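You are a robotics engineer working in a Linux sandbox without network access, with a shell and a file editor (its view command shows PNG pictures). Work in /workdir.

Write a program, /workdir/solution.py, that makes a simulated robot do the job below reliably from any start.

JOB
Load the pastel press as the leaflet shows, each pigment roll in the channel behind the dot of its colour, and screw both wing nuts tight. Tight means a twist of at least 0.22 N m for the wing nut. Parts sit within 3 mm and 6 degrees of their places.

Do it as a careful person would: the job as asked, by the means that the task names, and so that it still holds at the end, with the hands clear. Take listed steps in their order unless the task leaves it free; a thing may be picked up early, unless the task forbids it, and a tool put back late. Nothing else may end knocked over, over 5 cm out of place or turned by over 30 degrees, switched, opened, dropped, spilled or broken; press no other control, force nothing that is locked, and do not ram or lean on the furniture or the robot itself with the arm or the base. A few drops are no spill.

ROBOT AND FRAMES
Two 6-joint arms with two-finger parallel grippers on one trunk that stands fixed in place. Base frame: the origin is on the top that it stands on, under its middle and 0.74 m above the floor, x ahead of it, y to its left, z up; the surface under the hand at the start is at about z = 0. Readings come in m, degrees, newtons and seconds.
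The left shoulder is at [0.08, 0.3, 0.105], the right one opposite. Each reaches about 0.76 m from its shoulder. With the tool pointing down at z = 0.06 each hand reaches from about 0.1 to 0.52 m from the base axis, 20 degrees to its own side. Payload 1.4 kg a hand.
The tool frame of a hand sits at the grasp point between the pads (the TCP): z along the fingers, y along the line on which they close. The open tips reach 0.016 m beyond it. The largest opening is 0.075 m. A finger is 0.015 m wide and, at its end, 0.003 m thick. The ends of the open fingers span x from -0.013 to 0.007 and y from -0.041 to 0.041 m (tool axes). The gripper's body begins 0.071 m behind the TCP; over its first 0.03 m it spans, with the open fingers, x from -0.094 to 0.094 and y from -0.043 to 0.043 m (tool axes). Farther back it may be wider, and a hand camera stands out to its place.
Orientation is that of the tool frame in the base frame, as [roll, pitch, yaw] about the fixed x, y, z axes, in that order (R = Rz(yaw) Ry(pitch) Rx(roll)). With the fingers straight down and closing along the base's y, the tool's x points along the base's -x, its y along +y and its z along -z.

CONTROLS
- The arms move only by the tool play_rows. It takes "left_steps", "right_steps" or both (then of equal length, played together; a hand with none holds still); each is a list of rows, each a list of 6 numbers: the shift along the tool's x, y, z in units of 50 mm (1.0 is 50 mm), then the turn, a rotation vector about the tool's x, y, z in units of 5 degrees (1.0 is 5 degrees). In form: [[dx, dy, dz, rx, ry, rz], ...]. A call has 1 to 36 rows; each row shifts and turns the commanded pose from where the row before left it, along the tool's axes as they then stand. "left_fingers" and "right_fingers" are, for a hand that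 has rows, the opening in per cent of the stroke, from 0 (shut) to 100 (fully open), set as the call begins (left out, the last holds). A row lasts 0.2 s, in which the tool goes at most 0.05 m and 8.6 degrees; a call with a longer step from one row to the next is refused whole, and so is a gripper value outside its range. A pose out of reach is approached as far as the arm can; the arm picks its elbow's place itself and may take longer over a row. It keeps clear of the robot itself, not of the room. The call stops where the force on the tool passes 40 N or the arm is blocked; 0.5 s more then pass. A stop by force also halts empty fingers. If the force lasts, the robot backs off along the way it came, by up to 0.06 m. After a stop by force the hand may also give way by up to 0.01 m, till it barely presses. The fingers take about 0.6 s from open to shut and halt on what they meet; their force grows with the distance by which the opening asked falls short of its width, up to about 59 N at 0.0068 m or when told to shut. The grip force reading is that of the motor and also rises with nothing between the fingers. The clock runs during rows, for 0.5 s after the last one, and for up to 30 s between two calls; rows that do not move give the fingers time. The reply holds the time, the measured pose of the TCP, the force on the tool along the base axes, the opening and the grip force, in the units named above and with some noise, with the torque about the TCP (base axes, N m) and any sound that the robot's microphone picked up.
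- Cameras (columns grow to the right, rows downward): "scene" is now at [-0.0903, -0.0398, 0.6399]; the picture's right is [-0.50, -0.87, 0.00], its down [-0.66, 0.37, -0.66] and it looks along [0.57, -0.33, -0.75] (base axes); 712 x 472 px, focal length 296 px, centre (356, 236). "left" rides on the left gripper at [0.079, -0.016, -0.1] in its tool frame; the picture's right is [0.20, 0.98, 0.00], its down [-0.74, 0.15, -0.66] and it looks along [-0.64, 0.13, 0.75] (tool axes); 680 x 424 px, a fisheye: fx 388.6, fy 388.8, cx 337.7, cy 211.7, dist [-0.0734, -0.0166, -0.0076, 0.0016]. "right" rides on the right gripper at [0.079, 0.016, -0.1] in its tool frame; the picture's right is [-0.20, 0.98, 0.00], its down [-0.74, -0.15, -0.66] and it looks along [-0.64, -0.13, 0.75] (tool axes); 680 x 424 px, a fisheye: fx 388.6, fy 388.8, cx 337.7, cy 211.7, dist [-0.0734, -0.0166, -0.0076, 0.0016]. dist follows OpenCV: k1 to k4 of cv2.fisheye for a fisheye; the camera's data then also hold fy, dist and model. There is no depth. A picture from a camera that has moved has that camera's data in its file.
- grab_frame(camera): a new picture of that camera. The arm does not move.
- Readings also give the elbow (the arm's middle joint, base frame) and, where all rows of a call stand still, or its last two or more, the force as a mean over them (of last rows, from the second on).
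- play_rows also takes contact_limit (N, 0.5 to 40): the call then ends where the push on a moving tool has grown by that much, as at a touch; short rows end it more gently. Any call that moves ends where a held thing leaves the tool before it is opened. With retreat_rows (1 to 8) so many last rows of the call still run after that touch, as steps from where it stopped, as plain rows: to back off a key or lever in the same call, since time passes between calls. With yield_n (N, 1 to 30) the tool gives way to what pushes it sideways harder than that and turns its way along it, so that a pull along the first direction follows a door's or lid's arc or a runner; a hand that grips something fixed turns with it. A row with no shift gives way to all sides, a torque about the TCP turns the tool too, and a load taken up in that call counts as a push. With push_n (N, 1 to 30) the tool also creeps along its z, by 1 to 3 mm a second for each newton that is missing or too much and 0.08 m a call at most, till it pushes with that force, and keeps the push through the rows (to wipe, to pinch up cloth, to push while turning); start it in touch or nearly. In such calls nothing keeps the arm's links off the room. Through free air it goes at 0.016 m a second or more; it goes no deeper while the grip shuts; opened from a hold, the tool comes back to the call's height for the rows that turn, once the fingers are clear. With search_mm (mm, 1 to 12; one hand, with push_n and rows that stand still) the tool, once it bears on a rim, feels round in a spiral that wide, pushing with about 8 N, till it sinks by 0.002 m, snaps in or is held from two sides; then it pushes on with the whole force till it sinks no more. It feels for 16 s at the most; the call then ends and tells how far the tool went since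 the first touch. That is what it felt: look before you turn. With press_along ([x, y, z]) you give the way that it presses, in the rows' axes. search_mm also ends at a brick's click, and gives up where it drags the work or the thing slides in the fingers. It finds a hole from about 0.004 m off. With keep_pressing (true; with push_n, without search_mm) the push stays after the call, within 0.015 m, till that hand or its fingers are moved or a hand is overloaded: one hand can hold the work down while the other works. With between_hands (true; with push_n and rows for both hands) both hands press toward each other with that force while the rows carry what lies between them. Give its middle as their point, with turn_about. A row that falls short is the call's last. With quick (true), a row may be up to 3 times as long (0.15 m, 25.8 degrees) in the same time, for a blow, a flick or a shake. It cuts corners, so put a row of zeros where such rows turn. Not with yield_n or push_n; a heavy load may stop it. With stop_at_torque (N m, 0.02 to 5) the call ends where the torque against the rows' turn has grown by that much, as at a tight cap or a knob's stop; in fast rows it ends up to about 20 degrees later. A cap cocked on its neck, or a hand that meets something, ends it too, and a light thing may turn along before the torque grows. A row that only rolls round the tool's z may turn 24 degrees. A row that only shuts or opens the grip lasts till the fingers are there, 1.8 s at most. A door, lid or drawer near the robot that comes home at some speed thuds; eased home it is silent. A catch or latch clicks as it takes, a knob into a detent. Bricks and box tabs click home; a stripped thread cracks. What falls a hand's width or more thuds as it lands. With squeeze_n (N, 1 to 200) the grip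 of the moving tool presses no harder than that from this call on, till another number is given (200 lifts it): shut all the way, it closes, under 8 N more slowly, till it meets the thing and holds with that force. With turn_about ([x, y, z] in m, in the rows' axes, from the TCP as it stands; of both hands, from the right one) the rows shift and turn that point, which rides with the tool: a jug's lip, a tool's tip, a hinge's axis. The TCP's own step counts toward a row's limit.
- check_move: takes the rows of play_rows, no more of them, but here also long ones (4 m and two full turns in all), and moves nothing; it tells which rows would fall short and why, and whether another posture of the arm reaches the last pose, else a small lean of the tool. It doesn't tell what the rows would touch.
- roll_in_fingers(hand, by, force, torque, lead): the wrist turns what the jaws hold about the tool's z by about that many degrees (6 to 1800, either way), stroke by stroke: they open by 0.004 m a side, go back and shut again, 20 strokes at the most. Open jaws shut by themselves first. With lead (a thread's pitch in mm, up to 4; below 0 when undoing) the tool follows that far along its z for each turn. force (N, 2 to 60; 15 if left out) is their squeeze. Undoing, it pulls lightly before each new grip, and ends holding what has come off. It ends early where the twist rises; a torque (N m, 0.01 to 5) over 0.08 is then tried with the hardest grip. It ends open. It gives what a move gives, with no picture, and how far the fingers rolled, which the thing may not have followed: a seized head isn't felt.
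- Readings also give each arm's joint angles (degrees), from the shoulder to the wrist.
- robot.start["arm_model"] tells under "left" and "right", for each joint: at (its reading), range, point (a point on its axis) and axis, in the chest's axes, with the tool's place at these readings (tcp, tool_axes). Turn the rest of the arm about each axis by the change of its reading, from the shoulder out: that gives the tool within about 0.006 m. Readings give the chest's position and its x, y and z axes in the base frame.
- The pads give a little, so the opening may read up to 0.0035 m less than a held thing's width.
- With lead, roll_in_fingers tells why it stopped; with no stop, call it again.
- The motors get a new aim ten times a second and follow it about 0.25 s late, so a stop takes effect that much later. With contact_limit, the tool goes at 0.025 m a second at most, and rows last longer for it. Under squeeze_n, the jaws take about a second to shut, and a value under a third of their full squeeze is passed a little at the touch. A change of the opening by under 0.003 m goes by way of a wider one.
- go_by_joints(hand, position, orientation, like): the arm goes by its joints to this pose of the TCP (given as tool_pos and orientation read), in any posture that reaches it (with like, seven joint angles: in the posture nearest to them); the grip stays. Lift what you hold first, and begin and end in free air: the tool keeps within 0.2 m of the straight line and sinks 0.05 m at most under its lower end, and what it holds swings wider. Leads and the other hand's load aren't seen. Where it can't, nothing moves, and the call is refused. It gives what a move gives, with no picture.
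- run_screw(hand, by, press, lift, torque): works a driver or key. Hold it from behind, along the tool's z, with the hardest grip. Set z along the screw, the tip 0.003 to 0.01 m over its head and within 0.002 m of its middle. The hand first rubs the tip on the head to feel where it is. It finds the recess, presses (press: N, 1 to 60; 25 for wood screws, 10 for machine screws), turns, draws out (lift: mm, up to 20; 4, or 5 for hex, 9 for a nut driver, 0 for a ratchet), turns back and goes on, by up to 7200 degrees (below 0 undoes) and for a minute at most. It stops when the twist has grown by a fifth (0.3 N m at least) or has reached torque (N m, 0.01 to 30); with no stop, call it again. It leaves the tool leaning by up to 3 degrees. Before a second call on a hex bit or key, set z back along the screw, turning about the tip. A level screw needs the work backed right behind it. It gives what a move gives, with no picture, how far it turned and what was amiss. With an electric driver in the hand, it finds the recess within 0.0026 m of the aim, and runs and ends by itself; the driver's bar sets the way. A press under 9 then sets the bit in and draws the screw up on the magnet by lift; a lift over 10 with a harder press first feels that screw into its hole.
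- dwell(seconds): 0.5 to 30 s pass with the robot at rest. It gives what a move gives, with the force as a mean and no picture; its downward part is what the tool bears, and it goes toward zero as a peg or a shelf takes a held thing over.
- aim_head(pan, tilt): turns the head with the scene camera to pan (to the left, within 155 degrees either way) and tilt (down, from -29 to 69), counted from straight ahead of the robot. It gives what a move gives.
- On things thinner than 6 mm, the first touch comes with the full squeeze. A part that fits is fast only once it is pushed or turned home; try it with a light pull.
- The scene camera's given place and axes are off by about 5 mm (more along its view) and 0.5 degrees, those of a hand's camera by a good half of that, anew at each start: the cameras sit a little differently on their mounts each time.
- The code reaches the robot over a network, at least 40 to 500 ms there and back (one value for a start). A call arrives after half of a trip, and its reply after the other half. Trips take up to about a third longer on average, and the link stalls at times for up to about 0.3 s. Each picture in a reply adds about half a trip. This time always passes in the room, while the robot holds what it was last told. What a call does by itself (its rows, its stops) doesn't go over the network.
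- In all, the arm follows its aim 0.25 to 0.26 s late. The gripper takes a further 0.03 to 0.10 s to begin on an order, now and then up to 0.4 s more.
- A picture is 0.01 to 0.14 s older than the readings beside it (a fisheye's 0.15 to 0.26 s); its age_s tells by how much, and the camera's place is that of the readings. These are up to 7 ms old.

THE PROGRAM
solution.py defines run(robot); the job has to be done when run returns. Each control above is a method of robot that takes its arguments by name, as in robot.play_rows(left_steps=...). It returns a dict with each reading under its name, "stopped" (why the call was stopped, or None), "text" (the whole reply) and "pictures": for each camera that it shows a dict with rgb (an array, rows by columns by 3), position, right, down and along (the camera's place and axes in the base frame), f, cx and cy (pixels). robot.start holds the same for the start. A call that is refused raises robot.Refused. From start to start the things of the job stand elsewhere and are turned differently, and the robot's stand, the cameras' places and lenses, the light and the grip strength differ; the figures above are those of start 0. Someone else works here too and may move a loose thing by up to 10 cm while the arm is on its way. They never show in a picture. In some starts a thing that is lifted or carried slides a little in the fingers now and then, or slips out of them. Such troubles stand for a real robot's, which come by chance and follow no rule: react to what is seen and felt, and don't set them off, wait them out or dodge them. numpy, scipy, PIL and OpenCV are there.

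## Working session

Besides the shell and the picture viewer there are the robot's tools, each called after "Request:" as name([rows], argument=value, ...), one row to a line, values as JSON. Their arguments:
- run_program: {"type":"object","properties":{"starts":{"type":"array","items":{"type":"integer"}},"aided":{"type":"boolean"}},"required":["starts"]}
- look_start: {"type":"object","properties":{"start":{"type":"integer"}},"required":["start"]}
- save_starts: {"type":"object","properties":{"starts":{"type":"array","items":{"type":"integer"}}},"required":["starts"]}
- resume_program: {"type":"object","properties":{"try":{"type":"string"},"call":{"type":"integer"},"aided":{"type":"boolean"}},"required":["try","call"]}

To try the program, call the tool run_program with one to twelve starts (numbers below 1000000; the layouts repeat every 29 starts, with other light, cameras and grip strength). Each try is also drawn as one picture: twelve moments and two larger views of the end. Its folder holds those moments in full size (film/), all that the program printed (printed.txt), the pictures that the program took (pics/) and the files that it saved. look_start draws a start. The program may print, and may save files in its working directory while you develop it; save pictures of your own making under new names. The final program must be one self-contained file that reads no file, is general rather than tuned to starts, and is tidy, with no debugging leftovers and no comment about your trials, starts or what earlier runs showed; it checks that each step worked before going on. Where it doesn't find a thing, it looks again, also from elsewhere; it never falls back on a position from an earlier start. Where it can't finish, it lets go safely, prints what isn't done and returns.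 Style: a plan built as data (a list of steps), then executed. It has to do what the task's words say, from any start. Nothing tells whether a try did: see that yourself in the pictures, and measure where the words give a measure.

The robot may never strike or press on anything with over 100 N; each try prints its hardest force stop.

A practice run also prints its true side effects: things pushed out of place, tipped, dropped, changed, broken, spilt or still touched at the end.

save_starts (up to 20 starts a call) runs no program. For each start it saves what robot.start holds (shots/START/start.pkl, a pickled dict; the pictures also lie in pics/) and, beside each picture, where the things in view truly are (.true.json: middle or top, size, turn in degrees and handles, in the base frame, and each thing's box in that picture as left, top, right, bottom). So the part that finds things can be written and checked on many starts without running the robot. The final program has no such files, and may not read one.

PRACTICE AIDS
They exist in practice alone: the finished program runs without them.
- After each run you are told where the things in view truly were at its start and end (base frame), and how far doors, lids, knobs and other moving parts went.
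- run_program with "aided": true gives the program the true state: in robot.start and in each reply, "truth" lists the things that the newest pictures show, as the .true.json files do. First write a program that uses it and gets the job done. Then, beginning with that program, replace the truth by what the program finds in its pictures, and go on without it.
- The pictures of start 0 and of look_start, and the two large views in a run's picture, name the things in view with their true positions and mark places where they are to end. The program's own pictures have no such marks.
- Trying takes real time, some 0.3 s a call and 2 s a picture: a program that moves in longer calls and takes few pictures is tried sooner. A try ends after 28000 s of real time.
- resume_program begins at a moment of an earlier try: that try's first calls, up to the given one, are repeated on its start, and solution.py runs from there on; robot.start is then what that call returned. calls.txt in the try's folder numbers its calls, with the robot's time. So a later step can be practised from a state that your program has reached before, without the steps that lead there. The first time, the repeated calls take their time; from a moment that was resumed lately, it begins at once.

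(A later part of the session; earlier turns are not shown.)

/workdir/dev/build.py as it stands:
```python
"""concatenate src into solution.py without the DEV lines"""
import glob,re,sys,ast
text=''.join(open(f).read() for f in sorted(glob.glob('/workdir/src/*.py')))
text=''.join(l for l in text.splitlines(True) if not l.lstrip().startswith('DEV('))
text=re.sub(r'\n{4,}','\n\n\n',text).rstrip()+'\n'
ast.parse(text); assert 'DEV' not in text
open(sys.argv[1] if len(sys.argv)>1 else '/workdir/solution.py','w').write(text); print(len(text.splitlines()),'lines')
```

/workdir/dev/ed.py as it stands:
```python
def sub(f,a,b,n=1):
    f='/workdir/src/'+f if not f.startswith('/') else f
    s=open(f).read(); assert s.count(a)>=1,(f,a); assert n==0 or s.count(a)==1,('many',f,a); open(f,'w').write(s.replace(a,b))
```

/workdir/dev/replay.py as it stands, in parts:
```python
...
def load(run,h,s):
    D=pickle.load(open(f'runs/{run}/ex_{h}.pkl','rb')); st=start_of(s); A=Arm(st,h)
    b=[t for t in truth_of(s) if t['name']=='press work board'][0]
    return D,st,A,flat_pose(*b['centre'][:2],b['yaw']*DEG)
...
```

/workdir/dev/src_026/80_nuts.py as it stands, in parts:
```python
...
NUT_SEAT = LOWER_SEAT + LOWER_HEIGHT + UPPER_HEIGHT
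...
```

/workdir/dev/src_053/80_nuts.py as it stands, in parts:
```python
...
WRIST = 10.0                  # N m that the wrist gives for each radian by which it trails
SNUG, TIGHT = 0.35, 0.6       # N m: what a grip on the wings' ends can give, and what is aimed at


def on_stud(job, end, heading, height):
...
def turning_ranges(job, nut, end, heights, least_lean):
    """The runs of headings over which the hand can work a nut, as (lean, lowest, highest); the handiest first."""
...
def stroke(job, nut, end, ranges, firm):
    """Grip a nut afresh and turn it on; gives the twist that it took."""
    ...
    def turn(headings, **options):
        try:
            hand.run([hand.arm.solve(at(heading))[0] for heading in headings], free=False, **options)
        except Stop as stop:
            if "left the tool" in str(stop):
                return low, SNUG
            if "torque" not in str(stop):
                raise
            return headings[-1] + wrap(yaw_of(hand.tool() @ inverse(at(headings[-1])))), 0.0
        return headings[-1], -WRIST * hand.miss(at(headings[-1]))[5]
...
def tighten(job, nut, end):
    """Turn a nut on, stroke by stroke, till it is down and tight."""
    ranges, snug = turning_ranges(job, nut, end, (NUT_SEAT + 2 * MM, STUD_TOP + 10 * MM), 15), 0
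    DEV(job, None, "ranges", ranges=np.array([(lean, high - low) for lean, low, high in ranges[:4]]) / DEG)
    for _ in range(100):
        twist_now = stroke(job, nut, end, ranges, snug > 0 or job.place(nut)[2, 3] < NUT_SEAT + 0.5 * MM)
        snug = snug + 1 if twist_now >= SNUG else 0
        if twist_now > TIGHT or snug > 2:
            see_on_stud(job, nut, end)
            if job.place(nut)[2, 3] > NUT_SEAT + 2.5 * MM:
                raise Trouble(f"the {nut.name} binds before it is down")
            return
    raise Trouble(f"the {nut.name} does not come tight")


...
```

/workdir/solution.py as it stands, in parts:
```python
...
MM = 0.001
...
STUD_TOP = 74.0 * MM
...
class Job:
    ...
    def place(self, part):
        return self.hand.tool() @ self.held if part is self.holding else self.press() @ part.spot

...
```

Request:
run_program(starts=[1000,1001,1002,1003,1004,1005,1006,1007,1008,1009,1010,1011], aided=false)

```text
start 1000: the program ran to its end; ended at 1322 s after 449 calls; force stops 0; side effects: none; picture: runs/053_start1000/film.png
truly, at the start (base frame, m): lower mould middle [0.774, -0.415, 0.019], turned -103.0 degrees; steel-backed upper mould middle [0.589, -0.231, 0.02], turned 137.0 degrees; blue pigment roll middle [0.313, -0.168, 0.026], turned 135.0 degrees; yellow pigment roll middle [0.274, -0.129, 0.026], turned 135.0 degrees; red pigment roll middle [0.351, -0.207, 0.026], turned 135.0 degrees; wing nut middle [0.441, -0.108, 0.023], turned 71.0 degrees; wing nut middle [0.362, -0.055, 0.023], turned 135.0 degrees; press work board middle [0.521, -0.327, 0.011], turned 135.0 degrees; press bed middle [0.525, -0.323, 0.042], turned 135.0 degrees; leaflet middle [0.26, -0.514, 0.133], turned 138.0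 degrees
truly, at the end (base frame, m): lower mould middle [0.521, -0.327, 0.033], turned 134.0 degrees; steel-backed upper mould middle [0.521, -0.327, 0.052], turned 135.0 degrees; wing nut middle [0.569, -0.376, 0.074], turned -31.0 degrees; wing nut middle [0.473, -0.278, 0.074], turned 178.0 degrees; press bed middle [0.525, -0.323, 0.042], turned 134.0 degrees; press work board middle [0.521, -0.327, 0.011], turned 135.0 degrees; leaflet middle [0.256, -0.524, 0.133], turned 141.0 degrees
The press is loaded and both wing nuts are tight.

start 1001: the program ran to its end; ended at 1457 s after 474 calls; force stops 0; side effects: none; picture: runs/053_start1001/film.png
truly, at the start (base frame, m): lower mould middle [0.761, -0.409, 0.019], turned 74.0 degrees; steel-backed upper mould middle [0.61, -0.61, 0.02], turned -132.0 degrees; blue pigment roll middle [0.313, -0.168, 0.026], turned 135.0 degrees; yellow pigment roll middle [0.274, -0.129, 0.026], turned 135.0 degrees; red pigment roll middle [0.347, -0.171, 0.026], turned -138.0 degrees; wing nut middle [0.426, -0.094, 0.023], turned -26.0 degrees; wing nut middle [0.362, -0.055, 0.023], turned 135.0 degrees; press work board middle [0.521, -0.327, 0.011], turned 135.0 degrees; press bed middle [0.525, -0.323, 0.042], turned 135.0 degrees; leaflet middle [0.277, -0.504, 0.133], turned 131.0 degrees
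truly, at the end (base frame, m): lower mould middle [0.521, -0.327, 0.033], turned -46.0 degrees; steel-backed upper mould middle [0.521, -0.327, 0.052], turned 134.0 degrees; wing nut middle [0.569, -0.376, 0.074], turned -20.0 degrees; wing nut middle [0.474, -0.278, 0.074], turned -172.0 degrees; press bed middle [0.525, -0.323, 0.042], turned 134.0 degrees; press work board middle [0.521, -0.327, 0.011], turned 135.0 degrees; leaflet middle [0.25, -0.537, 0.133], turned 141.0 degrees
The press is loaded and both wing nuts are tight.

start 1002: the program ran to its end; ended at 1437 s after 512 calls; force stops 0; side effects: none; picture: runs/053_start1002/film.png
truly, at the start (base frame, m): lower mould middle [0.803, 0.146, 0.019], turned -108.0 degrees; steel-backed upper mould middle [0.682, 0.032, 0.02], turned -82.0 degrees; blue pigment roll middle [0.19, 0.052, 0.026], turned 180.0 degrees; yellow pigment roll middle [0.135, 0.052, 0.026], turned 180.0 degrees; red pigment roll middle [0.245, 0.052, 0.026], turned 180.0 degrees; wing nut middle [0.22, 0.152, 0.023], turned 15.0 degrees; wing nut middle [0.139, 0.148, 0.023], turned -82.0 degrees; press bed middle [0.45, 0.093, 0.042], turned -180.0 degrees; press work board middle [0.45, 0.087, 0.011], turned -180.0 degrees; leaflet middle [0.542, -0.217, 0.133], turned -176.0 degrees
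truly, at the end (base frame, m): lower mould middle [0.45, 0.088, 0.033], turned 179.0 degrees; steel-backed upper mould middle [0.45, 0.087, 0.052], turned -1.0 degrees; wing nut middle [0.518, 0.087, 0.074], turned -56.0 degrees; wing nut middle [0.382, 0.088, 0.074], turned 164.0 degrees; press bed middle [0.45, 0.093, 0.042], turned 179.0 degrees; press work board middle [0.45, 0.087, 0.011], turned 180.0 degrees; leaflet middle [0.542, -0.217, 0.133], turned -176.0 degrees
The press is loaded and both wing nuts are tight.

start 1003: the program ran to its end; ended at 1118 s after 381 calls; force stops 0; side effects: none; picture: runs/053_start1003/film.png
truly, at the start (base frame, m): lower mould middle [0.568, -0.166, 0.019], turned -179.0 degrees; steel-backed upper mould middle [0.762, -0.379, 0.02], turned 161.0 degrees; blue pigment roll middle [0.242, -0.098, 0.026], turned 135.0 degrees; yellow pigment roll middle [0.203, -0.059, 0.026], turned 135.0 degrees; red pigment roll middle [0.281, -0.136, 0.026], turned 135.0 degrees; wing nut middle [0.351, -0.045, 0.023], turned 135.0 degrees; wing nut middle [0.279, 0.006, 0.023], turned -109.0 degrees; press bed middle [0.455, -0.252, 0.042], turned 135.0 degrees; press work board middle [0.45, -0.257, 0.011], turned 135.0 degrees; leaflet middle [0.287, -0.489, 0.133], turned 138.0 degrees
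truly, at the end (base frame, m): lower mould middle [0.45, -0.256, 0.033], turned 134.0 degrees; steel-backed upper mould middle [0.45, -0.256, 0.052], turned 134.0 degrees; wing nut middle [0.498, -0.305, 0.074], turned 174.0 degrees; wing nut middle [0.403, -0.208, 0.074], turned -156.0 degrees; press bed middle [0.455, -0.252, 0.042], turned 134.0 degrees; press work board middle [0.45, -0.256, 0.011], turned 135.0 degrees; leaflet middle [0.274, -0.506, 0.133], turned 143.0 degrees
The press is loaded and both wing nuts are tight.

start 1004: the program ran to its end; ended at 1361 s after 431 calls; force stops 0; side effects: none; picture: runs/053_start1004/film.png
truly, at the start (base frame, m): lower mould middle [0.784, -0.394, 0.019], turned -176.0 degrees; steel-backed upper mould middle [0.648, -0.559, 0.02], turned -136.0 degrees; blue pigment roll middle [0.313, -0.168, 0.026], turned 135.0 degrees; yellow pigment roll middle [0.274, -0.129, 0.026], turned 135.0 degrees; red pigment roll middle [0.351, -0.207, 0.026], turned 135.0 degrees; wing nut middle [0.422, -0.115, 0.023], turned 135.0 degrees; wing nut middle [0.362, -0.055, 0.023], turned 135.0 degrees; press work board middle [0.521, -0.327, 0.011], turned 135.0 degrees; press bed middle [0.525, -0.323, 0.042], turned 135.0 degrees; leaflet middle [0.307, -0.552, 0.133], turned 144.0 degrees
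truly, at the end (base frame, m): lower mould middle [0.522, -0.327, 0.033], turned 134.0 degrees; steel-backed upper mould middle [0.522, -0.327, 0.052], turned 134.0 degrees; wing nut middle [0.569, -0.375, 0.074], turned 145.0 degrees; wing nut middle [0.474, -0.278, 0.074], turned 158.0 degrees; press bed middle [0.525, -0.323, 0.042], turned 134.0 degrees; press work board middle [0.521, -0.327, 0.011], turned 135.0 degrees; leaflet middle [0.307, -0.552, 0.133], turned 144.0 degrees
The press is loaded and both wing nuts are tight.

start 1005: the program ran to its end; ended at 1401 s after 474 calls; force stops 0; side effects: none; picture: runs/053_start1005/film.png
truly, at the start (base frame, m): lower mould middle [0.723, 0.232, 0.019], turned 135.0 degrees; steel-backed upper mould middle [0.698, -0.031, 0.02], turned 13.0 degrees; blue pigment roll middle [0.19, 0.063, 0.026], turned 180.0 degrees; yellow pigment roll middle [0.135, 0.067, 0.026], turned 180.0 degrees; red pigment roll middle [0.244, 0.059, 0.026], turned -180.0 degrees; wing nut middle [0.23, 0.167, 0.023], turned 180.0 degrees; wing nut middle [0.145, 0.167, 0.023], turned 180.0 degrees; press bed middle [0.45, 0.093, 0.042], turned 180.0 degrees; press work board middle [0.45, 0.087, 0.011], turned 180.0 degrees; leaflet middle [0.254, -0.111, 0.14], turned 174.0 degrees
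truly, at the end (base frame, m): lower mould middle [0.45, 0.087, 0.033], turned 179.0 degrees; steel-backed upper mould middle [0.45, 0.088, 0.052], turned -1.0 degrees; wing nut middle [0.518, 0.087, 0.074], turned 118.0 degrees; wing nut middle [0.382, 0.088, 0.074], turned 112.0 degrees; press bed middle [0.45, 0.093, 0.042], turned 179.0 degrees; press work board middle [0.45, 0.087, 0.011], turned 180.0 degrees; leaflet middle [0.254, -0.112, 0.14], turned 174.0 degrees
The press is loaded and both wing nuts are tight.

start 1006: the program ran to its end; ended at 1193 s after 408 calls; force stops 0; side effects: none; picture: runs/053_start1006/film.png
truly, at the start (base frame, m): lower mould middle [0.776, -0.491, 0.019], turned -72.0 degrees; steel-backed upper mould middle [0.544, -0.465, 0.02], turned 44.0 degrees; blue pigment roll middle [0.242, -0.168, 0.026], turned 135.0 degrees; yellow pigment roll middle [0.203, -0.129, 0.026], turned 135.0 degrees; red pigment roll middle [0.281, -0.207, 0.026], turned 135.0 degrees; wing nut middle [0.351, -0.115, 0.023], turned 135.0 degrees; wing nut middle [0.291, -0.055, 0.023], turned 135.0 degrees; press bed middle [0.455, -0.323, 0.042], turned 135.0 degrees; press work board middle [0.45, -0.327, 0.011], turned 135.0 degrees; leaflet middle [0.219, -0.551, 0.133], turned 118.0 degrees
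truly, at the end (base frame, m): lower mould middle [0.451, -0.327, 0.033], turned -46.0 degrees; steel-backed upper mould middle [0.451, -0.327, 0.052], turned -46.0 degrees; wing nut middle [0.498, -0.376, 0.074], turned 167.0 degrees; wing nut middle [0.403, -0.278, 0.074], turned -5.0 degrees; press bed middle [0.454, -0.323, 0.042], turned 134.0 degrees; press work board middle [0.45, -0.327, 0.011], turned 135.0 degrees; leaflet middle [0.19, -0.575, 0.133], turned 127.0 degrees
The press is loaded and both wing nuts are tight.

start 1007: the program ran to its end; ended at 1303 s after 403 calls; force stops 0; side effects: none; picture: runs/053_start1007/film.png
truly, at the start (base frame, m): lower mould middle [0.734, -0.383, 0.019], turned -60.0 degrees; steel-backed upper mould middle [0.6, -0.205, 0.02], turned -65.0 degrees; blue pigment roll middle [0.242, -0.098, 0.026], turned 135.0 degrees; yellow pigment roll middle [0.203, -0.059, 0.026], turned 135.0 degrees; red pigment roll middle [0.281, -0.136, 0.026], turned 135.0 degrees; wing nut middle [0.351, -0.045, 0.023], turned 135.0 degrees; wing nut middle [0.291, 0.016, 0.023], turned 135.0 degrees; press bed middle [0.455, -0.252, 0.042], turned 135.0 degrees; press work board middle [0.45, -0.257, 0.011], turned 135.0 degrees; leaflet middle [0.262, -0.521, 0.133], turned 146.0 degrees
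truly, at the end (base frame, m): lower mould middle [0.45, -0.257, 0.033], turned -46.0 degrees; steel-backed upper mould middle [0.45, -0.256, 0.052], turned -45.0 degrees; wing nut middle [0.403, -0.208, 0.074], turned -125.0 degrees; wing nut middle [0.498, -0.305, 0.074], turned -34.0 degrees; press bed middle [0.454, -0.252, 0.042], turned 134.0 degrees; press work board middle [0.45, -0.257, 0.011], turned 135.0 degrees; leaflet middle [0.262, -0.521, 0.133], turned 146.0 degrees
The press is loaded and both wing nuts are tight.

start 1008: the program ran to its end; ended at 1093 s after 373 calls; force stops 0; side effects: none; picture: runs/053_start1008/film.png
truly, at the start (base frame, m): lower mould middle [0.618, -0.214, 0.019], turned -40.0 degrees; steel-backed upper mould middle [0.58, -0.518, 0.02], turned 139.0 degrees; blue pigment roll middle [0.242, -0.098, 0.026], turned 135.0 degrees; yellow pigment roll middle [0.203, -0.059, 0.026], turned 135.0 degrees; red pigment roll middle [0.281, -0.136, 0.026], turned 135.0 degrees; wing nut middle [0.351, -0.045, 0.023], turned 135.0 degrees; wing nut middle [0.291, 0.016, 0.023], turned 135.0 degrees; leaflet middle [0.281, -0.492, 0.133], turned 129.0 degrees
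truly, at the end (base frame, m): lower mould middle [0.45, -0.257, 0.033], turned -46.0 degrees; steel-backed upper mould middle [0.45, -0.256, 0.052], turned 134.0 degrees; wing nut middle [0.403, -0.208, 0.074], turned -124.0 degrees; wing nut middle [0.498, -0.305, 0.074], turned -26.0 degrees; press bed middle [0.455, -0.252, 0.042], turned 134.0 degrees; press work board middle [0.45, -0.257, 0.011], turned 135.0 degrees; leaflet middle [0.256, -0.521, 0.133], turned 138.0 degrees
The press is loaded and both wing nuts are tight.

start 1009: the program ran to its end; ended at 1190 s after 427 calls; force stops 0; side effects: none; picture: runs/053_start1009/film.png
truly, at the start (base frame, m): lower mould middle [0.749, -0.313, 0.017], turned -11.0 degrees; steel-backed upper mould middle [0.53, -0.434, 0.02], turned 13.0 degrees; blue pigment roll middle [0.242, -0.098, 0.026], turned 135.0 degrees; yellow pigment roll middle [0.203, -0.059, 0.026], turned 135.0 degrees; red pigment roll middle [0.281, -0.136, 0.026], turned 135.0 degrees; wing nut middle [0.351, -0.045, 0.023], turned 135.0 degrees; wing nut middle [0.267, 0.013, 0.023], turned 67.0 degrees; press bed middle [0.455, -0.252, 0.042], turned 135.0 degrees; press work board middle [0.45, -0.257, 0.011], turned 135.0 degrees; leaflet middle [0.305, -0.544, 0.133], turned 140.0 degrees
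truly, at the end (base frame, m): lower mould middle [0.451, -0.256, 0.033], turned -46.0 degrees; steel-backed upper mould middle [0.45, -0.256, 0.052], turned -46.0 degrees; wing nut middle [0.498, -0.305, 0.074], turned -180.0 degrees; wing nut middle [0.403, -0.208, 0.074], turned 5.0 degrees; press bed middle [0.455, -0.252, 0.042], turned 134.0 degrees; press work board middle [0.45, -0.256, 0.011], turned 135.0 degrees; leaflet middle [0.305, -0.544, 0.133], turned 140.0 degrees
set the lower mould on the studs: stopped in row 8 (right hand): the held thing left the tool
The press is loaded and both wing nuts are tight.

start 1010: the program ran to its end; ended at 2450 s after 915 calls; force stops 0; side effects: none; picture: runs/053_start1010/film.png
truly, at the start (base frame, m): lower mould middle [0.696, 0.199, 0.019], turned -12.0 degrees; steel-backed upper mould middle [0.754, 0.048, 0.02], turned 11.0 degrees; blue pigment roll middle [0.29, 0.052, 0.026], turned 180.0 degrees; yellow pigment roll middle [0.235, 0.052, 0.026], turned 180.0 degrees; red pigment roll middle [0.345, 0.052, 0.026], turned 180.0 degrees; wing nut middle [0.33, 0.167, 0.023], turned -180.0 degrees; wing nut middle [0.232, 0.177, 0.023], turned 113.0 degrees; press bed middle [0.55, 0.093, 0.042], turned -180.0 degrees; press work board middle [0.55, 0.087, 0.011], turned -180.0 degrees; leaflet middle [0.563, -0.215, 0.133], turned -173.0 degrees
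truly, at the end (base frame, m): lower mould middle [0.551, 0.087, 0.033], turned -1.0 degrees; steel-backed upper mould middle [0.551, 0.087, 0.052], turned -1.0 degrees; wing nut middle [0.619, 0.086, 0.074], turned 105.0 degrees; wing nut middle [0.483, 0.088, 0.074], turned 128.0 degrees; press bed middle [0.551, 0.093, 0.042], turned 179.0 degrees; press work board middle [0.551, 0.087, 0.011], turned 180.0 degrees; leaflet middle [0.563, -0.215, 0.133], turned -173.0 degrees
The press is loaded and both wing nuts are tight.

start 1011: the program ran to its end; ended at 1268 s after 440 calls; force stops 0; side effects: none; picture: runs/053_start1011/film.png
truly, at the start (base frame, m): lower mould middle [0.753, 0.208, 0.019], turned -179.0 degrees; steel-backed upper mould middle [0.708, 0.008, 0.02], turned 35.0 degrees; blue pigment roll middle [0.19, 0.052, 0.026], turned 180.0 degrees; yellow pigment roll middle [0.135, 0.052, 0.026], turned 180.0 degrees; red pigment roll middle [0.245, 0.052, 0.026], turned 180.0 degrees; wing nut middle [0.23, 0.167, 0.023], turned -180.0 degrees; wing nut middle [0.144, 0.184, 0.023], turned 148.0 degrees; leaflet middle [0.554, -0.202, 0.133], turned 176.0 degrees; press bed middle [0.45, 0.093, 0.042], turned -180.0 degrees; press work board middle [0.45, 0.087, 0.011], turned -180.0 degrees
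truly, at the end (base frame, m): lower mould middle [0.451, 0.088, 0.033], turned 179.0 degrees; steel-backed upper mould middle [0.45, 0.087, 0.052], turned -1.0 degrees; wing nut middle [0.518, 0.087, 0.074], turned 127.0 degrees; wing nut middle [0.382, 0.088, 0.074], turned 17.0 degrees; leaflet middle [0.554, -0.202, 0.133], turned 176.0 degrees; press bed middle [0.45, 0.093, 0.042], turned 179.0 degrees; press work board middle [0.45, 0.087, 0.011], turned 180.0 degrees
The press is loaded and both wing nuts are tight.
```

```bash
cd /workdir; python dev/build.py /tmp/check.py; cmp /tmp/check.py solution.py && echo same; ls runs/053_start1000; ls runs/053_start1000/pics | wc -l; ls runs/053_start1000/pics | tail -4; ls runs/053_start1000/film; tail -5 runs/053_start1000/calls.txt | cut -c1-300; for d in runs/053_*; do echo $d $(cat $d/printed.txt | tr '\n' '|'); done
python - <<'E'
import numpy as np
L={1000:((.26,-.514,138),(.256,-.524,141)),1001:((.277,-.504,131),(.25,-.537,141)),1003:((.287,-.489,138),(.274,-.506,143)),1006:((.219,-.551,118),(.19,-.575,127)),1008:((.281,-.492,129),(.256,-.521,138))}
for s,(a,b) in L.items(): print(s,round(1000*np.hypot(a[0]-b[0],a[1]-b[1])),'mm',b[2]-a[2],'deg')
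E
```

```text
2524 lines
same
calls.txt
film
film.png
pics
printed.txt
solution.py
234
497_right.json
497_right.png
503_right.json
503_right.png
00_0s.png
01_31s.png
02_85s.png
03_122s.png
04_208s.png
05_297s.png
06_477s.png
07_661s.png
08_818s.png
09_958s.png
10_1189s.png
11_1322s.png
445 1314.5 s play_rows
446 1317.4 s play_rows
447 1317.5 s grab_frame
448 1319.0 s play_rows
449 1321.6 s play_rows
runs/053_start1000 The press is loaded and both wing nuts are tight.|
runs/053_start1001 The press is loaded and both wing nuts are tight.|
runs/053_start1002 The press is loaded and both wing nuts are tight.|
runs/053_start1003 The press is loaded and both wing nuts are tight.|
runs/053_start1004 The press is loaded and both wing nuts are tight.|
runs/053_start1005 The press is loaded and both wing nuts are tight.|
runs/053_start1006 The press is loaded and both wing nuts are tight.|
runs/053_start1007 The press is loaded and both wing nuts are tight.|
runs/053_start1008 The press is loaded and both wing nuts are tight.|
runs/053_start1009 set the lower mould on the studs: stopped in row 8 (right hand): the held thing left the tool|The press is loaded and both wing nuts are tight.|
runs/053_start1010 The press is loaded and both wing nuts are tight.|
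runs/053_start1011 The press is loaded and both wing nuts are tight.|
1000 11 mm 3 deg
1001 43 mm 10 deg
1003 21 mm 5 deg
1006 38 mm 9 deg
1008 38 mm 9 deg
```

View /workdir/runs/053_start1001/film.png

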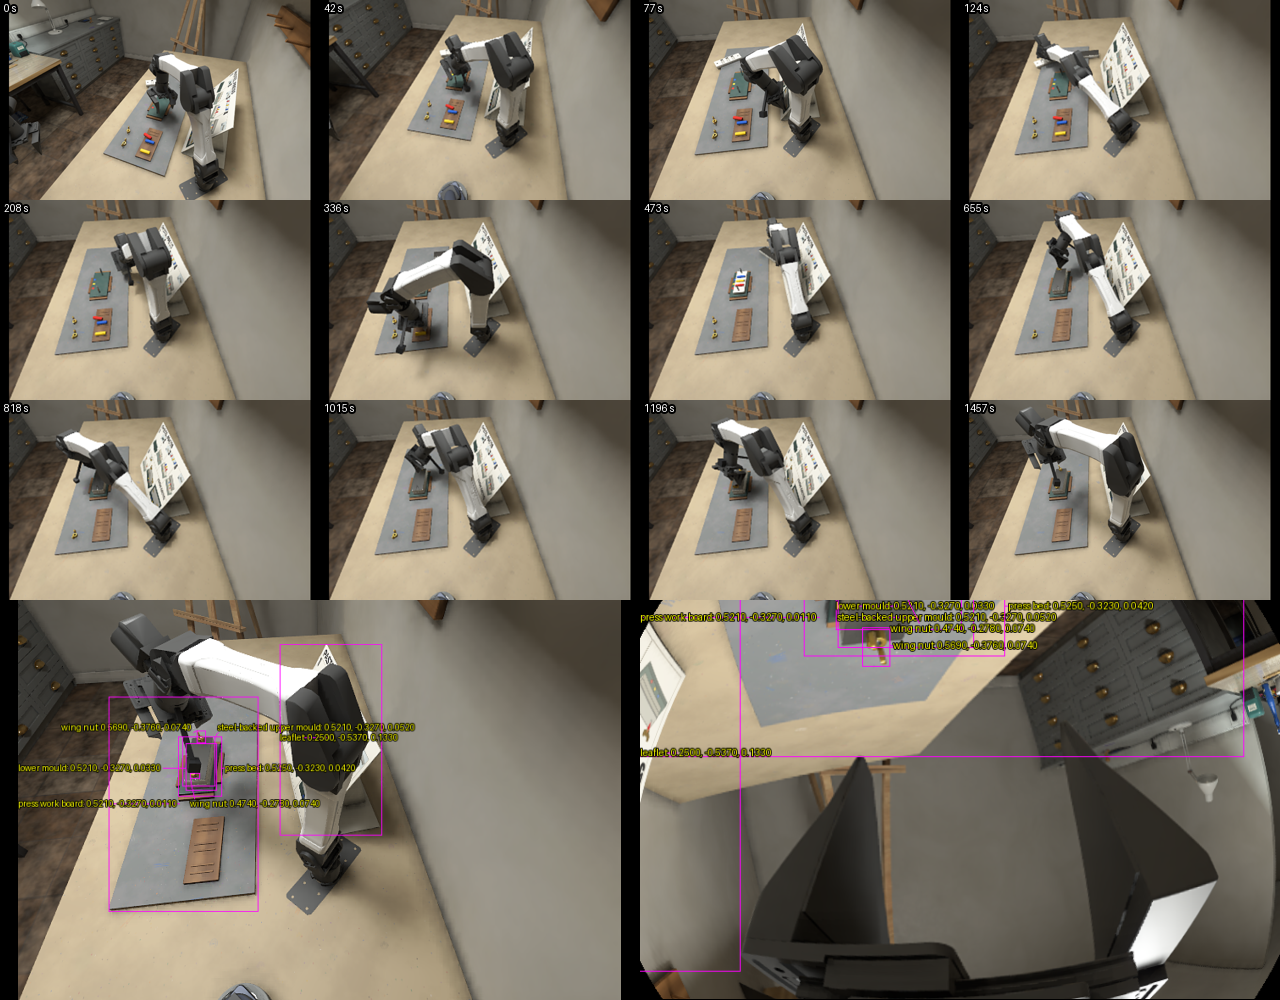

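```bash
cd /workdir; cat > dev/rollcheck.py <<'E'
"""for each try: the hand picture that best shows the three rolls lying in the white mould"""
import cv2,glob,sys,numpy as np
tiles=[]
for d in sorted(glob.glob(sys.argv[1])):
    cands=[]
    for f in sorted(glob.glob(d+'/pics/*_right.png')+glob.glob(d+'/pics/*_left.png')):
        im=cv2.imread(f); b,g,r=np.moveaxis(np.log(cv2.GaussianBlur(im.astype(np.float32),(0,0),1)+4),2,0)
        cs=[];ar=[]
        for m in ((r-g>.55),(g-b<-.3)&(r-g<-.2),(g-b>.7)&(r-g<.35)&(g>4.6)):
            n,_,st,c=cv2.connectedComponentsWithStats(m.astype(np.uint8))
            if n>1: k=1+st[1:,4].argmax(); cs.append(c[k]); ar.append(st[k,4])
        if len(ar)<3 or min(ar)<250 or min(ar)<.45*max(ar): continue
        cs=np.array(cs); span=max(np.linalg.norm(a-b_) for a in cs for b_ in cs)
        if span>6.5*np.sqrt(np.mean(ar)): continue
        cands.append((f,cs.mean(0),span,min(ar)))
    best=[c for c in cands[-6:] if 90<c[1][1]<300] or cands[-1:]
    f,c,span,_=max(best,key=lambda c:c[3]); im=cv2.imread(f)
    t=cv2.getRectSubPix(im,(int(2.2*span),int(2.2*span)),tuple(map(float,c))); t=cv2.resize(t,(380,380),interpolation=cv2.INTER_CUBIC)
    cv2.putText(t,d[-4:]+' '+f.split('/')[-1][:3],(4,20),0,.7,(255,0,255),2); tiles.append(t)
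while len(tiles)%4: tiles.append(0*tiles[0])
cv2.imwrite('/workdir/v/a.png',np.vstack([np.hstack(tiles[i:i+4]) for i in range(0,len(tiles),4)]))
E
python dev/rollcheck.py 'runs/053_*'
```

```text
(no output)
```

View /workdir/v/a.png

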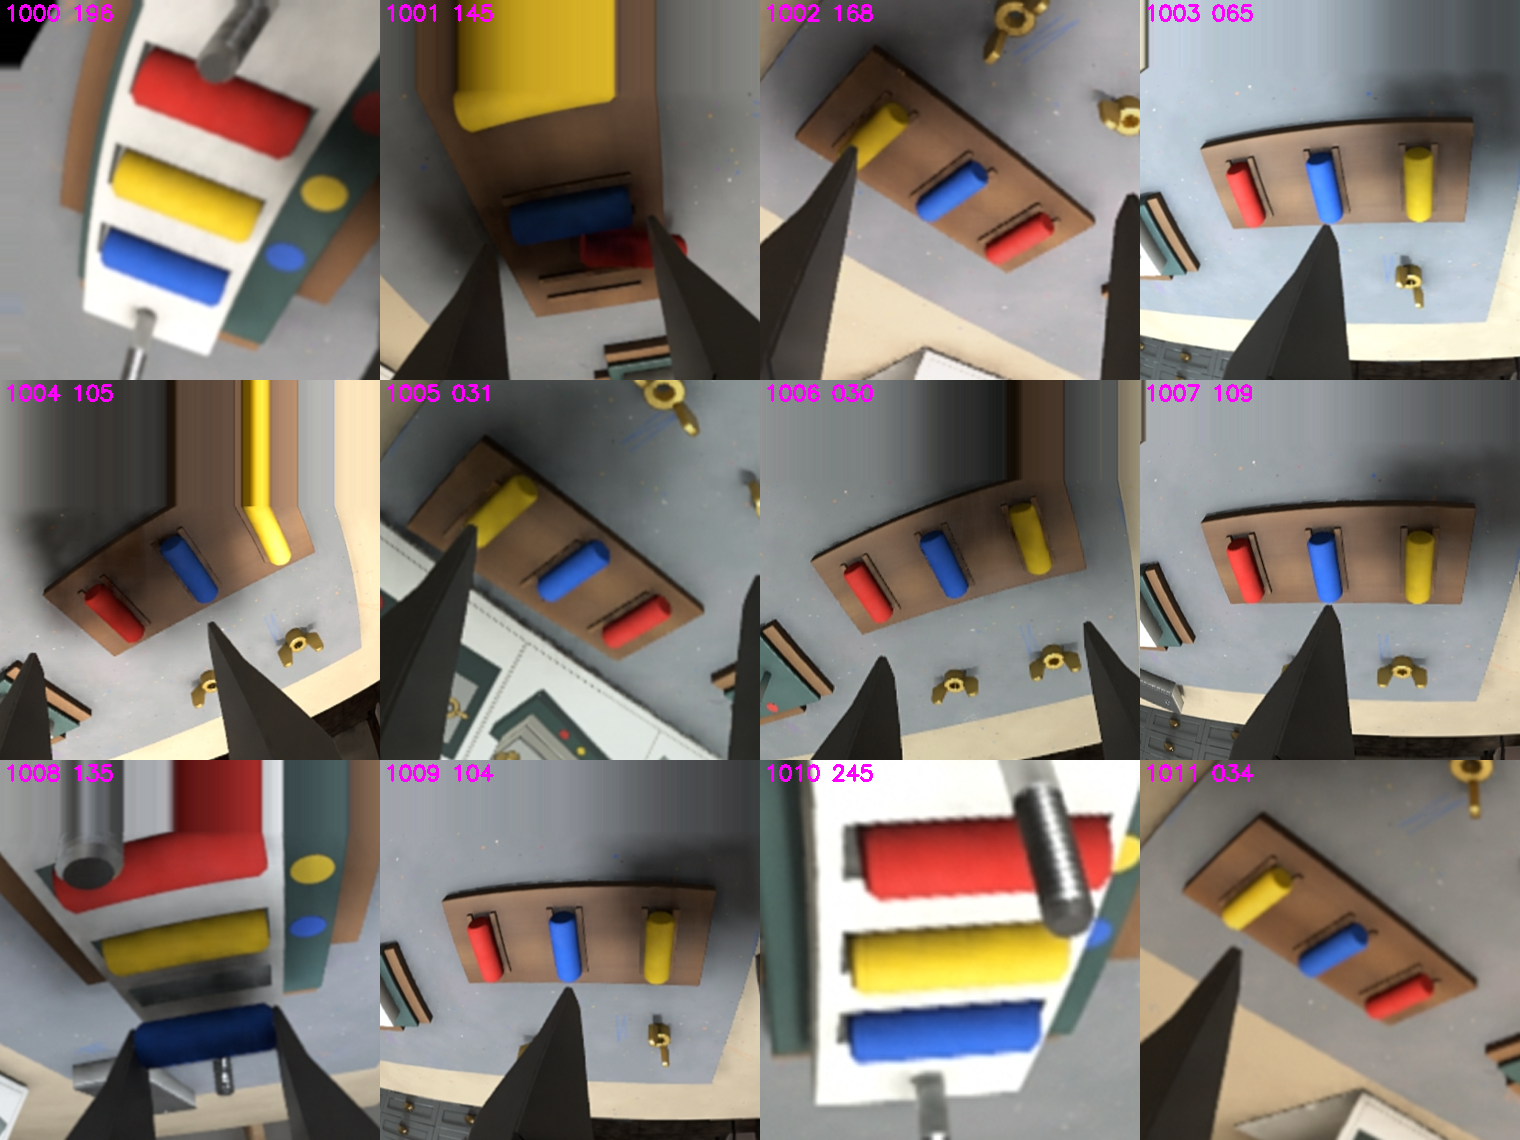

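```bash
cd /workdir; cat runs/053_start1000/pics/196_right.json | head -c 700; echo; cat > dev/rollcheck.py <<'E'
"""for each try: the hand picture that best shows the three rolls lying in the mould"""
import cv2,glob,sys,json,numpy as np
PRESS={'A':(.521,-.327),'B':(.45,-.257),'C':(.45,-.327),'D':(.55,.087),'E':(.45,.087)}
BOARD={l:k for k,ls in dict(A=(0,13,14,15,18,27),B=(1,2,4,5,7,8,17,21,22,23),C=(3,6,10,12,20,26),D=(9,11,24),E=(16,19,25,28)).items() for l in ls}
tiles=[]
for d in sorted(glob.glob(sys.argv[1])):
    P=np.array([*PRESS[BOARD[int(d.split('start')[1])%29]],.042]); cands=[]
    for f in sorted(glob.glob(d+'/pics/*_right.png')+glob.glob(d+'/pics/*_left.png')):
        j=json.load(open(f[:-3]+'json')); p=np.array([j['right'],j['down'],j['along']])@(P-j['position']); dist=np.linalg.norm(p)
        if not .15<dist<.33 or p[2]<.75*dist: continue
        r=np.hypot(*p[:2]); uv=np.array([j['cx'],j['cy']])+j['f']*p[:2]/r*np.arctan2(r,p[2]); size=int(j['f']*.2/dist)
        t=cv2.resize(cv2.getRectSubPix(cv2.imread(f),(size,size),tuple(map(float,uv))),(380,380),interpolation=cv2.INTER_CUBIC)
        b,g,r=np.moveaxis(np.log(cv2.GaussianBlur(t.astype(np.float32),(0,0),1)+4),2,0)
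        ar=[m.sum() for m in ((r-g>.7),(g-b<-.3)&(r-g<-.2),(g-b>.8)&(r-g<.4))]
        cands.append((min(ar),f,t))
    top=max(c[0] for c in cands); _,f,t=[c for c in cands if c[0]>.8*top][-1]
    cv2.putText(t,d[-4:]+' '+f.split('/')[-1][:3],(4,20),0,.7,(255,0,255),2); tiles.append(t)
while len(tiles)%4: tiles.append(0*tiles[0])
cv2.imwrite('/workdir/v/a.png',np.vstack([np.hstack(tiles[i:i+4]) for i in range(0,len(tiles),4)]))
E
python dev/rollcheck.py 'runs/053_*'
```

```text
{"position": [0.4388, -0.2304, 0.1538], "right": [0.0452, 0.9966, 0.0699], "down": [0.5303, -0.0832, 0.8437], "along": [0.8466, -0.001, -0.5322], "f": 388.6, "cx": 337.7, "cy": 211.7, "fy": 388.8, "dist": [-0.0734, -0.0166, -0.0076, 0.0016], "model": "fisheye", "age_s": 0.25}
```

View /workdir/v/a.png

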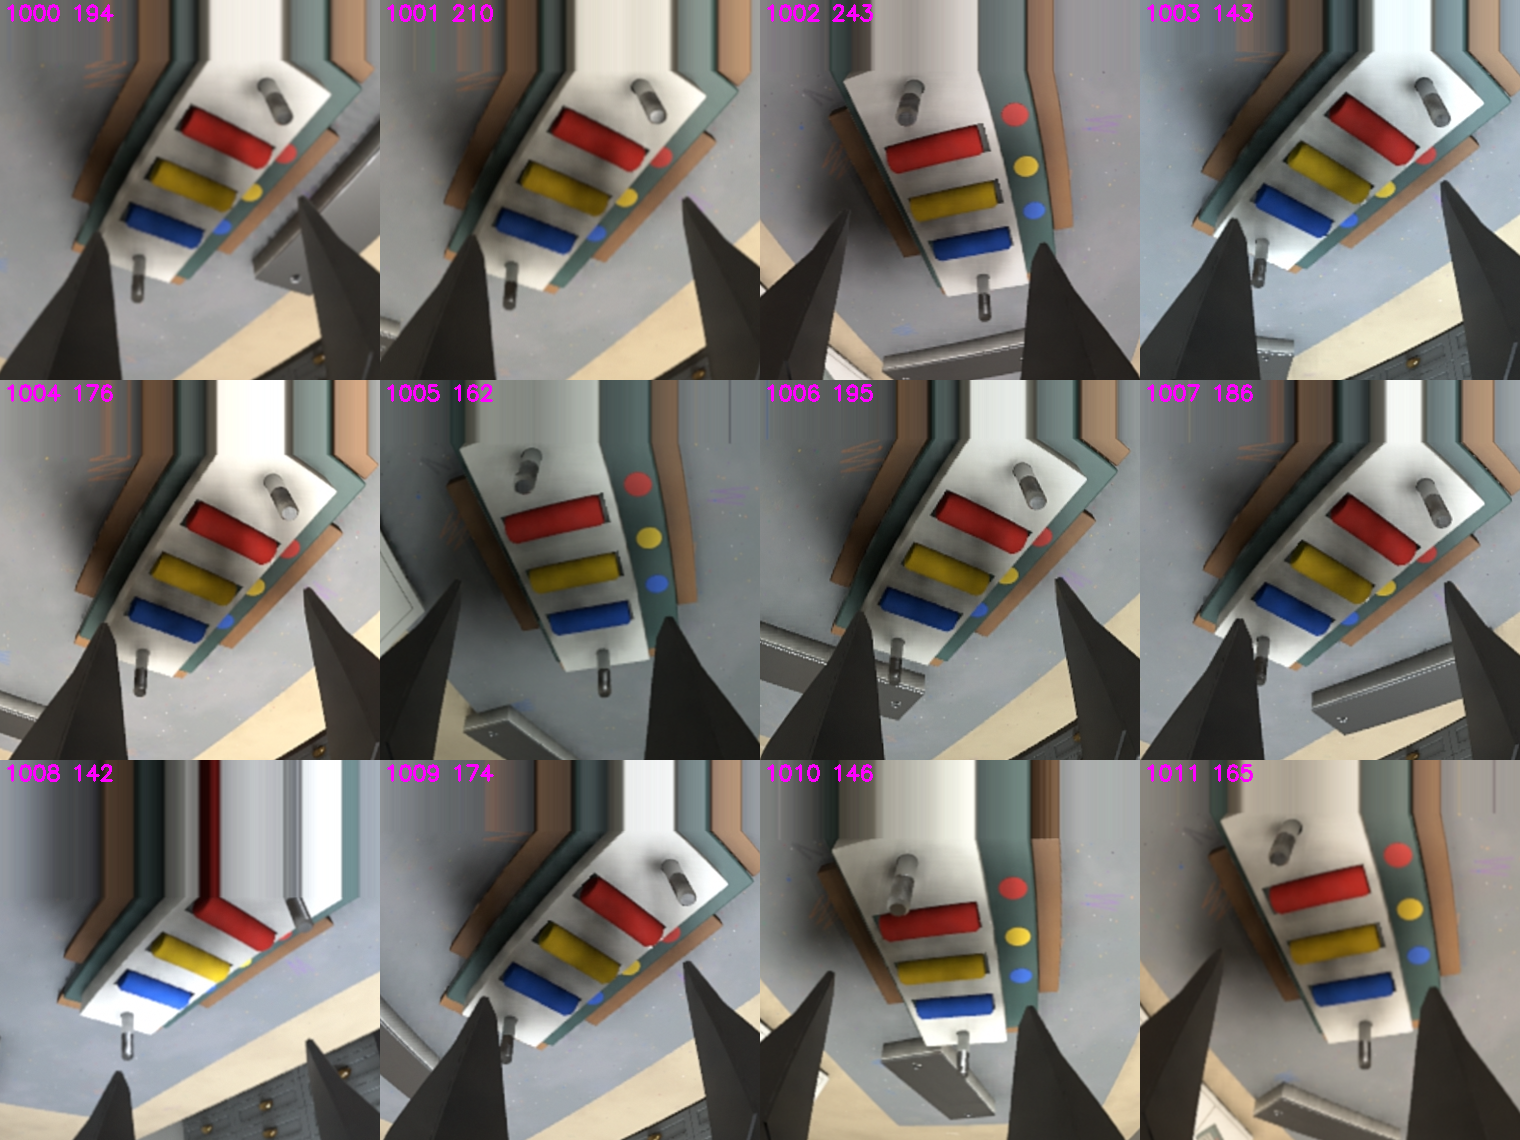

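```bash
cd /workdir; python - <<'E'
import glob,re
for f in sorted(glob.glob('runs/04[68]_*/log.txt')+glob.glob('runs/052_*/log.txt')):
    step=None; S={}
    for l in open(f):
        m=re.match(r'STEP (\d+)',l)
        if m: step=int(m[1])
        m=re.match(r'\d+ stroke lean=(\S+) wings=(\S+) turned=(\S+) twist=(\S+)',l)
        if m: S.setdefault(step,[]).append((round(float(m[2])),round(float(m[3])),round(float(m[4]),2)))
    print(f[5:18],*[f'{k}:{v[-3:] if k>12 else v[-1:]}' for k,v in S.items()])
E
grep -B6 "stroke" runs/052_start298/log.txt | tail -24 | cut -c1-150
```

```text
046_start237/ 11:[(21, 105, 0.71)] 12:[(21, 50, 0.94)] 13:[(21, 120, 2.85)] 14:[(21, 45, 0.86)]
046_start238/ 11:[(21, 180, -4.71)]
046_start241/ 11:[(86, 10, 0.5)] 12:[(21, 160, 1.36)] 13:[(100, 60, 0.35), (100, 20, 0.88)] 14:[(21, 68, 0.88)]
046_start243/ 11:[(97, 20, 0.46)] 12:[(21, 150, 1.64)] 13:[(102, 18, 0.49), (101, 18, 0.56), (102, 50, 0.35)] 14:[(21, 42, 0.64)]
046_start245/ 11:[(21, 56, 0.71)] 12:[(21, 65, 0.63)] 13:[(21, 80, 1.02)] 14:[(21, 150, 2.42)]
046_start247/
046_start248/ 11:[(21, 118, 1.14)] 12:[(21, 94, 0.89)] 13:[(21, 52, 0.82)] 14:[(21, 45, 0.71)]
046_start251/ 11:[(21, 95, 0.81)] 12:[(21, 180, 2.51)] 13:[(21, 70, 0.57), (21, 70, 0.56), (21, 70, 0.63)] 14:[(21, 70, 1.43)]
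046_start254/ 11:[(21, 160, 1.05)] 12:[(21, 72, 0.62)] 13:[(21, 75, 1.12)] 14:[(21, 50, 0.8)]
046_start256/ 11:[(21, 78, 0.66)] 12:[(21, 150, 1.88)] 13:[(100, 10, 0.37), (21, 45, 0.36), (101, 11, 0.45)] 14:[(21, 11, 0.96)]
046_start257/ 11:[(21, 95, 0.9)] 12:[(21, 180, 2.83)] 13:[(-15, 55, 0.1), (77, 10, 0.65)] 14:[(21, 68, 0.9)]
046_start260/ 11:[(21, 140, 0.86)] 12:[(21, 180, 1.64)] 13:[(21, 52, 0.86)] 14:[(21, 46, 0.76)]
048_start261/ 11:[(21, 50, 0.83)] 12:[(21, 79, 0.74)] 13:[(21, 50, 0.9)] 14:[(21, 110, 0.83)]
048_start262/ 11:[(21, 67, 0.74)] 12:[(21, 96, 0.88)] 13:[(21, 53, 0.6)] 14:[(21, 130, 1.12)]
048_start263/ 11:[(21, 118, 0.81)] 12:[(21, 118, 0.88)] 13:[(21, 100, 0.35), (21, 47, 1.02)] 14:[(21, 50, 0.92)]
048_start264/ 11:[(21, 78, 0.7)] 12:[(21, 115, 0.82)] 13:[(21, 50, 0.72)] 14:[(21, 112, 0.97)]
048_start265/ 11:[(21, 117, 0.77)] 12:[(21, 117, 0.9)] 13:[(21, 52, 1.12)] 14:[(21, 61, 0.95)]
048_start267/ 11:[(21, 74, 0.67)] 12:[(21, 83, 0.75)] 13:[(21, 108, 0.87)] 14:[(21, 108, 0.78)]
048_start268/ 11:[(21, 119, 0.88)] 12:[(21, 116, 0.91)] 13:[(21, 49, 0.93)] 14:[(21, 115, 2.43)]
048_start271/ 11:[(21, 77, 0.71)] 12:[(21, 117, 0.88)] 13:[(21, 68, 0.92)] 14:[(21, 115, 1.14)]
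048_start272/ 11:[(97, 12, 0.55)] 12:[(21, 108, 0.84)] 13:[(82, 20, 0.37), (100, 18, 0.46), (100, 50, 0.35)] 14:[(21, 67, 0.81)]
048_start273/ 11:[(21, 117, 0.79)] 12:[(21, 62, 0.64)] 13:[(21, 85, 1.65)] 14:[(21, 78, 0.86)]
048_start275/ 11:[(21, 100, 0.82)] 12:[(21, 107, 0.97)] 13:[(21, 48, 0.58), (21, 48, 0.63)] 14:[(21, 112, 2.18)]
048_start276/ 11:[(21, 95, 0.77)] 12:[(21, 117, 0.92)] 13:[(21, 45, 0.64)] 14:[(21, 112, 0.74)]
052_start290/ 11:[(21, 52, 0.67)] 12:[(21, 102, 0.85)] 13:[(21, 55, 0.99)] 14:[(21, 58, 0.94)]
052_start295/ 11:[(21, 116, 0.83)] 12:[(21, 118, 0.94)] 13:[(21, 48, 0.88)] 14:[(21, 48, 0.86)]
052_start296/ 11:[(21, 117, 0.93)] 12:[(21, 87, 0.81)] 13:[(21, 49, 0.88)] 14:[(21, 108, 0.87)]
052_start298/ 11:[(21, 66, 0.62)] 12:[(21, 74, 0.65)] 13:[(21, 58, 0.71)] 14:[(21, 56, 0.71)]
052_start305/ 11:[(21, 75, 0.85)] 12:[(21, 82, 0.6)] 13:[(21, 62, 1.16)] 14:[(21, 107, 1.02)]
052_start307/ 11:[(21, 116, 0.71)] 12:[(21, 75, 0.74)] 13:[(21, 85, 1.99)] 14:[(21, 108, 0.85)]
052_start308/ 11:[(21, 92, 0.95)] 12:[(21, 119, 0.94)] 13:[(21, 62, 0.57), (21, 53, 0.69)] 14:[(21, 110, 1.08)]
052_start310/ 11:[(21, 119, 0.9)] 12:[(21, 113, 0.76)] 13:[(21, 48, 0.81)] 14:[(21, 50, 0.97)]
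052_start311/ 11:[(21, 118, 0.9)] 12:[(21, 116, 0.94)] 13:[(21, 48, 0.79)] 14:[(21, 47, 0.72)]
052_start313/ 11:[(21, 117, 0.78)] 12:[(21, 117, 0.77)] 13:[(21, 102, 1.72)] 14:[(21, 115, 0.35), (21, 110, 0.87)]
052_start316/ 11:[(21, 119, 0.75)] 12:[(21, 76, 0.71)] 13:[(21, 58, 0.85)] 14:[(21, 108, 0.87)]
052_start317/ 11:[(21, 99, 0.61)] 12:[(21, 117, 0.94)] 13:[(21, 45, 0.84)] 14:[(21, 45, 0.6)]
420 stroke lean=30. wings=14.792 turned=180. twist=-0.039
424   fix share 0.78 n 131 by=[-0.2  0.3  0.3 -0.1 -0.1 -0.2]
424 on stud share 0.80 n 53 now=[-1.2  0.9  0.2  0.1 -0.1  5.6] z=60.907 yaw=125.376
   STOP 426 stopped in row 22 (right hand): the torque grew by the amount asked; the commanded pose is now the measured one
426    swept left=121.146 twist=0. T=-0.06 opening=15.9
427    turn left=112.146 twist=0.568 T=0.59 opening=16.
428    turn left=106.146 twist=0.65 T=0.74 opening=16.
428 stroke lean=30. wings=21. turned=73.854 twist=0.65
--
430 ranges ranges=[[ 30. 170.] [ 25. 170.] [ 35. 170.] [ 20. 180.]]
432   fix share 0.73 n 318 by=[-0.6  0.2 -0.3  0.2 -0.  -0.2]
432 on stud share 0.92 n 46 now=[0.6 0.2 0.3 0.3 0.2 1.4] z=61.523 yaw=45.812
   STOP 434 stopped in row 21 (right hand): the torque grew by the amount asked; the commanded pose is now the measured one
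434    swept left=96.291 twist=0. T=0.08 opening=15.7
435    turn left=87.291 twist=0.706 T=0.82 opening=16.1
435 stroke lean=30. wings=21. turned=57.709 twist=0.706
--
437 ranges ranges=[[ 30. 180.] [ 25. 180.] [ 35. 180.] [ 20. 180.]]
439   fix share 0.72 n 241 by=[ 1.2 -2.3 -0.8 -0.2 -0.3 -0.1]
439 on stud share 0.91 n 46 now=[ 0.3 -0.1  0.5  0.2 -0.1  0.9] z=61.567 yaw=58.888
   STOP 441 stopped in row 19 (right hand): the torque grew by the amount asked; the commanded pose is now the measured one
441    swept left=100.863 twist=0. T=0.16 opening=15.7
442    turn left=91.863 twist=0.714 T=0.98 opening=16.1
442 stroke lean=30. wings=21. turned=55.637 twist=0.714
```

```bash
cd /workdir; cat > /tmp/e.py <<'E'
from ed import sub
sub('80_nuts.py','''SNUG, TIGHT = 0.35, 0.6       # N m: what a grip on the wings' ends can give, and what is aimed at
''','''SNUG, TIGHT = 0.35, 0.6       # N m: what a grip on the wings' ends can give, and what is aimed at
SLIPPED = 0.3                 # N m put down for a stroke whose grip slips off; too little to count as tight
''')
sub('80_nuts.py','                return low, SNUG\n','                return low, SLIPPED\n')
sub('80_nuts.py','''    ranges, snug = turning_ranges(job, nut, end, (NUT_SEAT + 2 * MM, STUD_TOP + 10 * MM), 15), 0
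''','''    ranges, stiff = turning_ranges(job, nut, end, (NUT_SEAT + 2 * MM, STUD_TOP + 10 * MM), 15), []
''')
sub('80_nuts.py','''        twist_now = stroke(job, nut, end, ranges, snug > 0 or job.place(nut)[2, 3] < NUT_SEAT + 0.5 * MM)
        snug = snug + 1 if twist_now >= SNUG else 0
        if twist_now > TIGHT or snug > 2:
''','''        twist_now = stroke(job, nut, end, ranges, bool(stiff) or job.place(nut)[2, 3] < NUT_SEAT + 0.5 * MM)
        stiff = [*stiff, twist_now] if twist_now >= SLIPPED else []
        if twist_now > TIGHT or (len(stiff) > 2 and max(stiff) >= SNUG):
''')
sub('80_nuts.py','''binds before it is down")
            return
''','''binds before it is down")
            print(f"The {nut.name} is down and has taken {max(stiff):.2f} N m.")
            return
''')
E
PYTHONPATH=dev python /tmp/e.py; python dev/build.py; cp -r src dev/src_054; diff runs/053_start1000/solution.py solution.py
```

```text
2526 lines
2209a2210
> SLIPPED = 0.3                 # N m put down for a stroke whose grip slips off; too little to count as tight
2390c2391
<                 return low, SNUG
---
>                 return low, SLIPPED
2416c2417
<     ranges, snug = turning_ranges(job, nut, end, (NUT_SEAT + 2 * MM, STUD_TOP + 10 * MM), 15), 0
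---
>     ranges, stiff = turning_ranges(job, nut, end, (NUT_SEAT + 2 * MM, STUD_TOP + 10 * MM), 15), []
2418,2420c2419,2421
<         twist_now = stroke(job, nut, end, ranges, snug > 0 or job.place(nut)[2, 3] < NUT_SEAT + 0.5 * MM)
<         snug = snug + 1 if twist_now >= SNUG else 0
<         if twist_now > TIGHT or snug > 2:
---
>         twist_now = stroke(job, nut, end, ranges, bool(stiff) or job.place(nut)[2, 3] < NUT_SEAT + 0.5 * MM)
>         stiff = [*stiff, twist_now] if twist_now >= SLIPPED else []
>         if twist_now > TIGHT or (len(stiff) > 2 and max(stiff) >= SNUG):
2423a2425
>             print(f"The {nut.name} is down and has taken {max(stiff):.2f} N m.")
```

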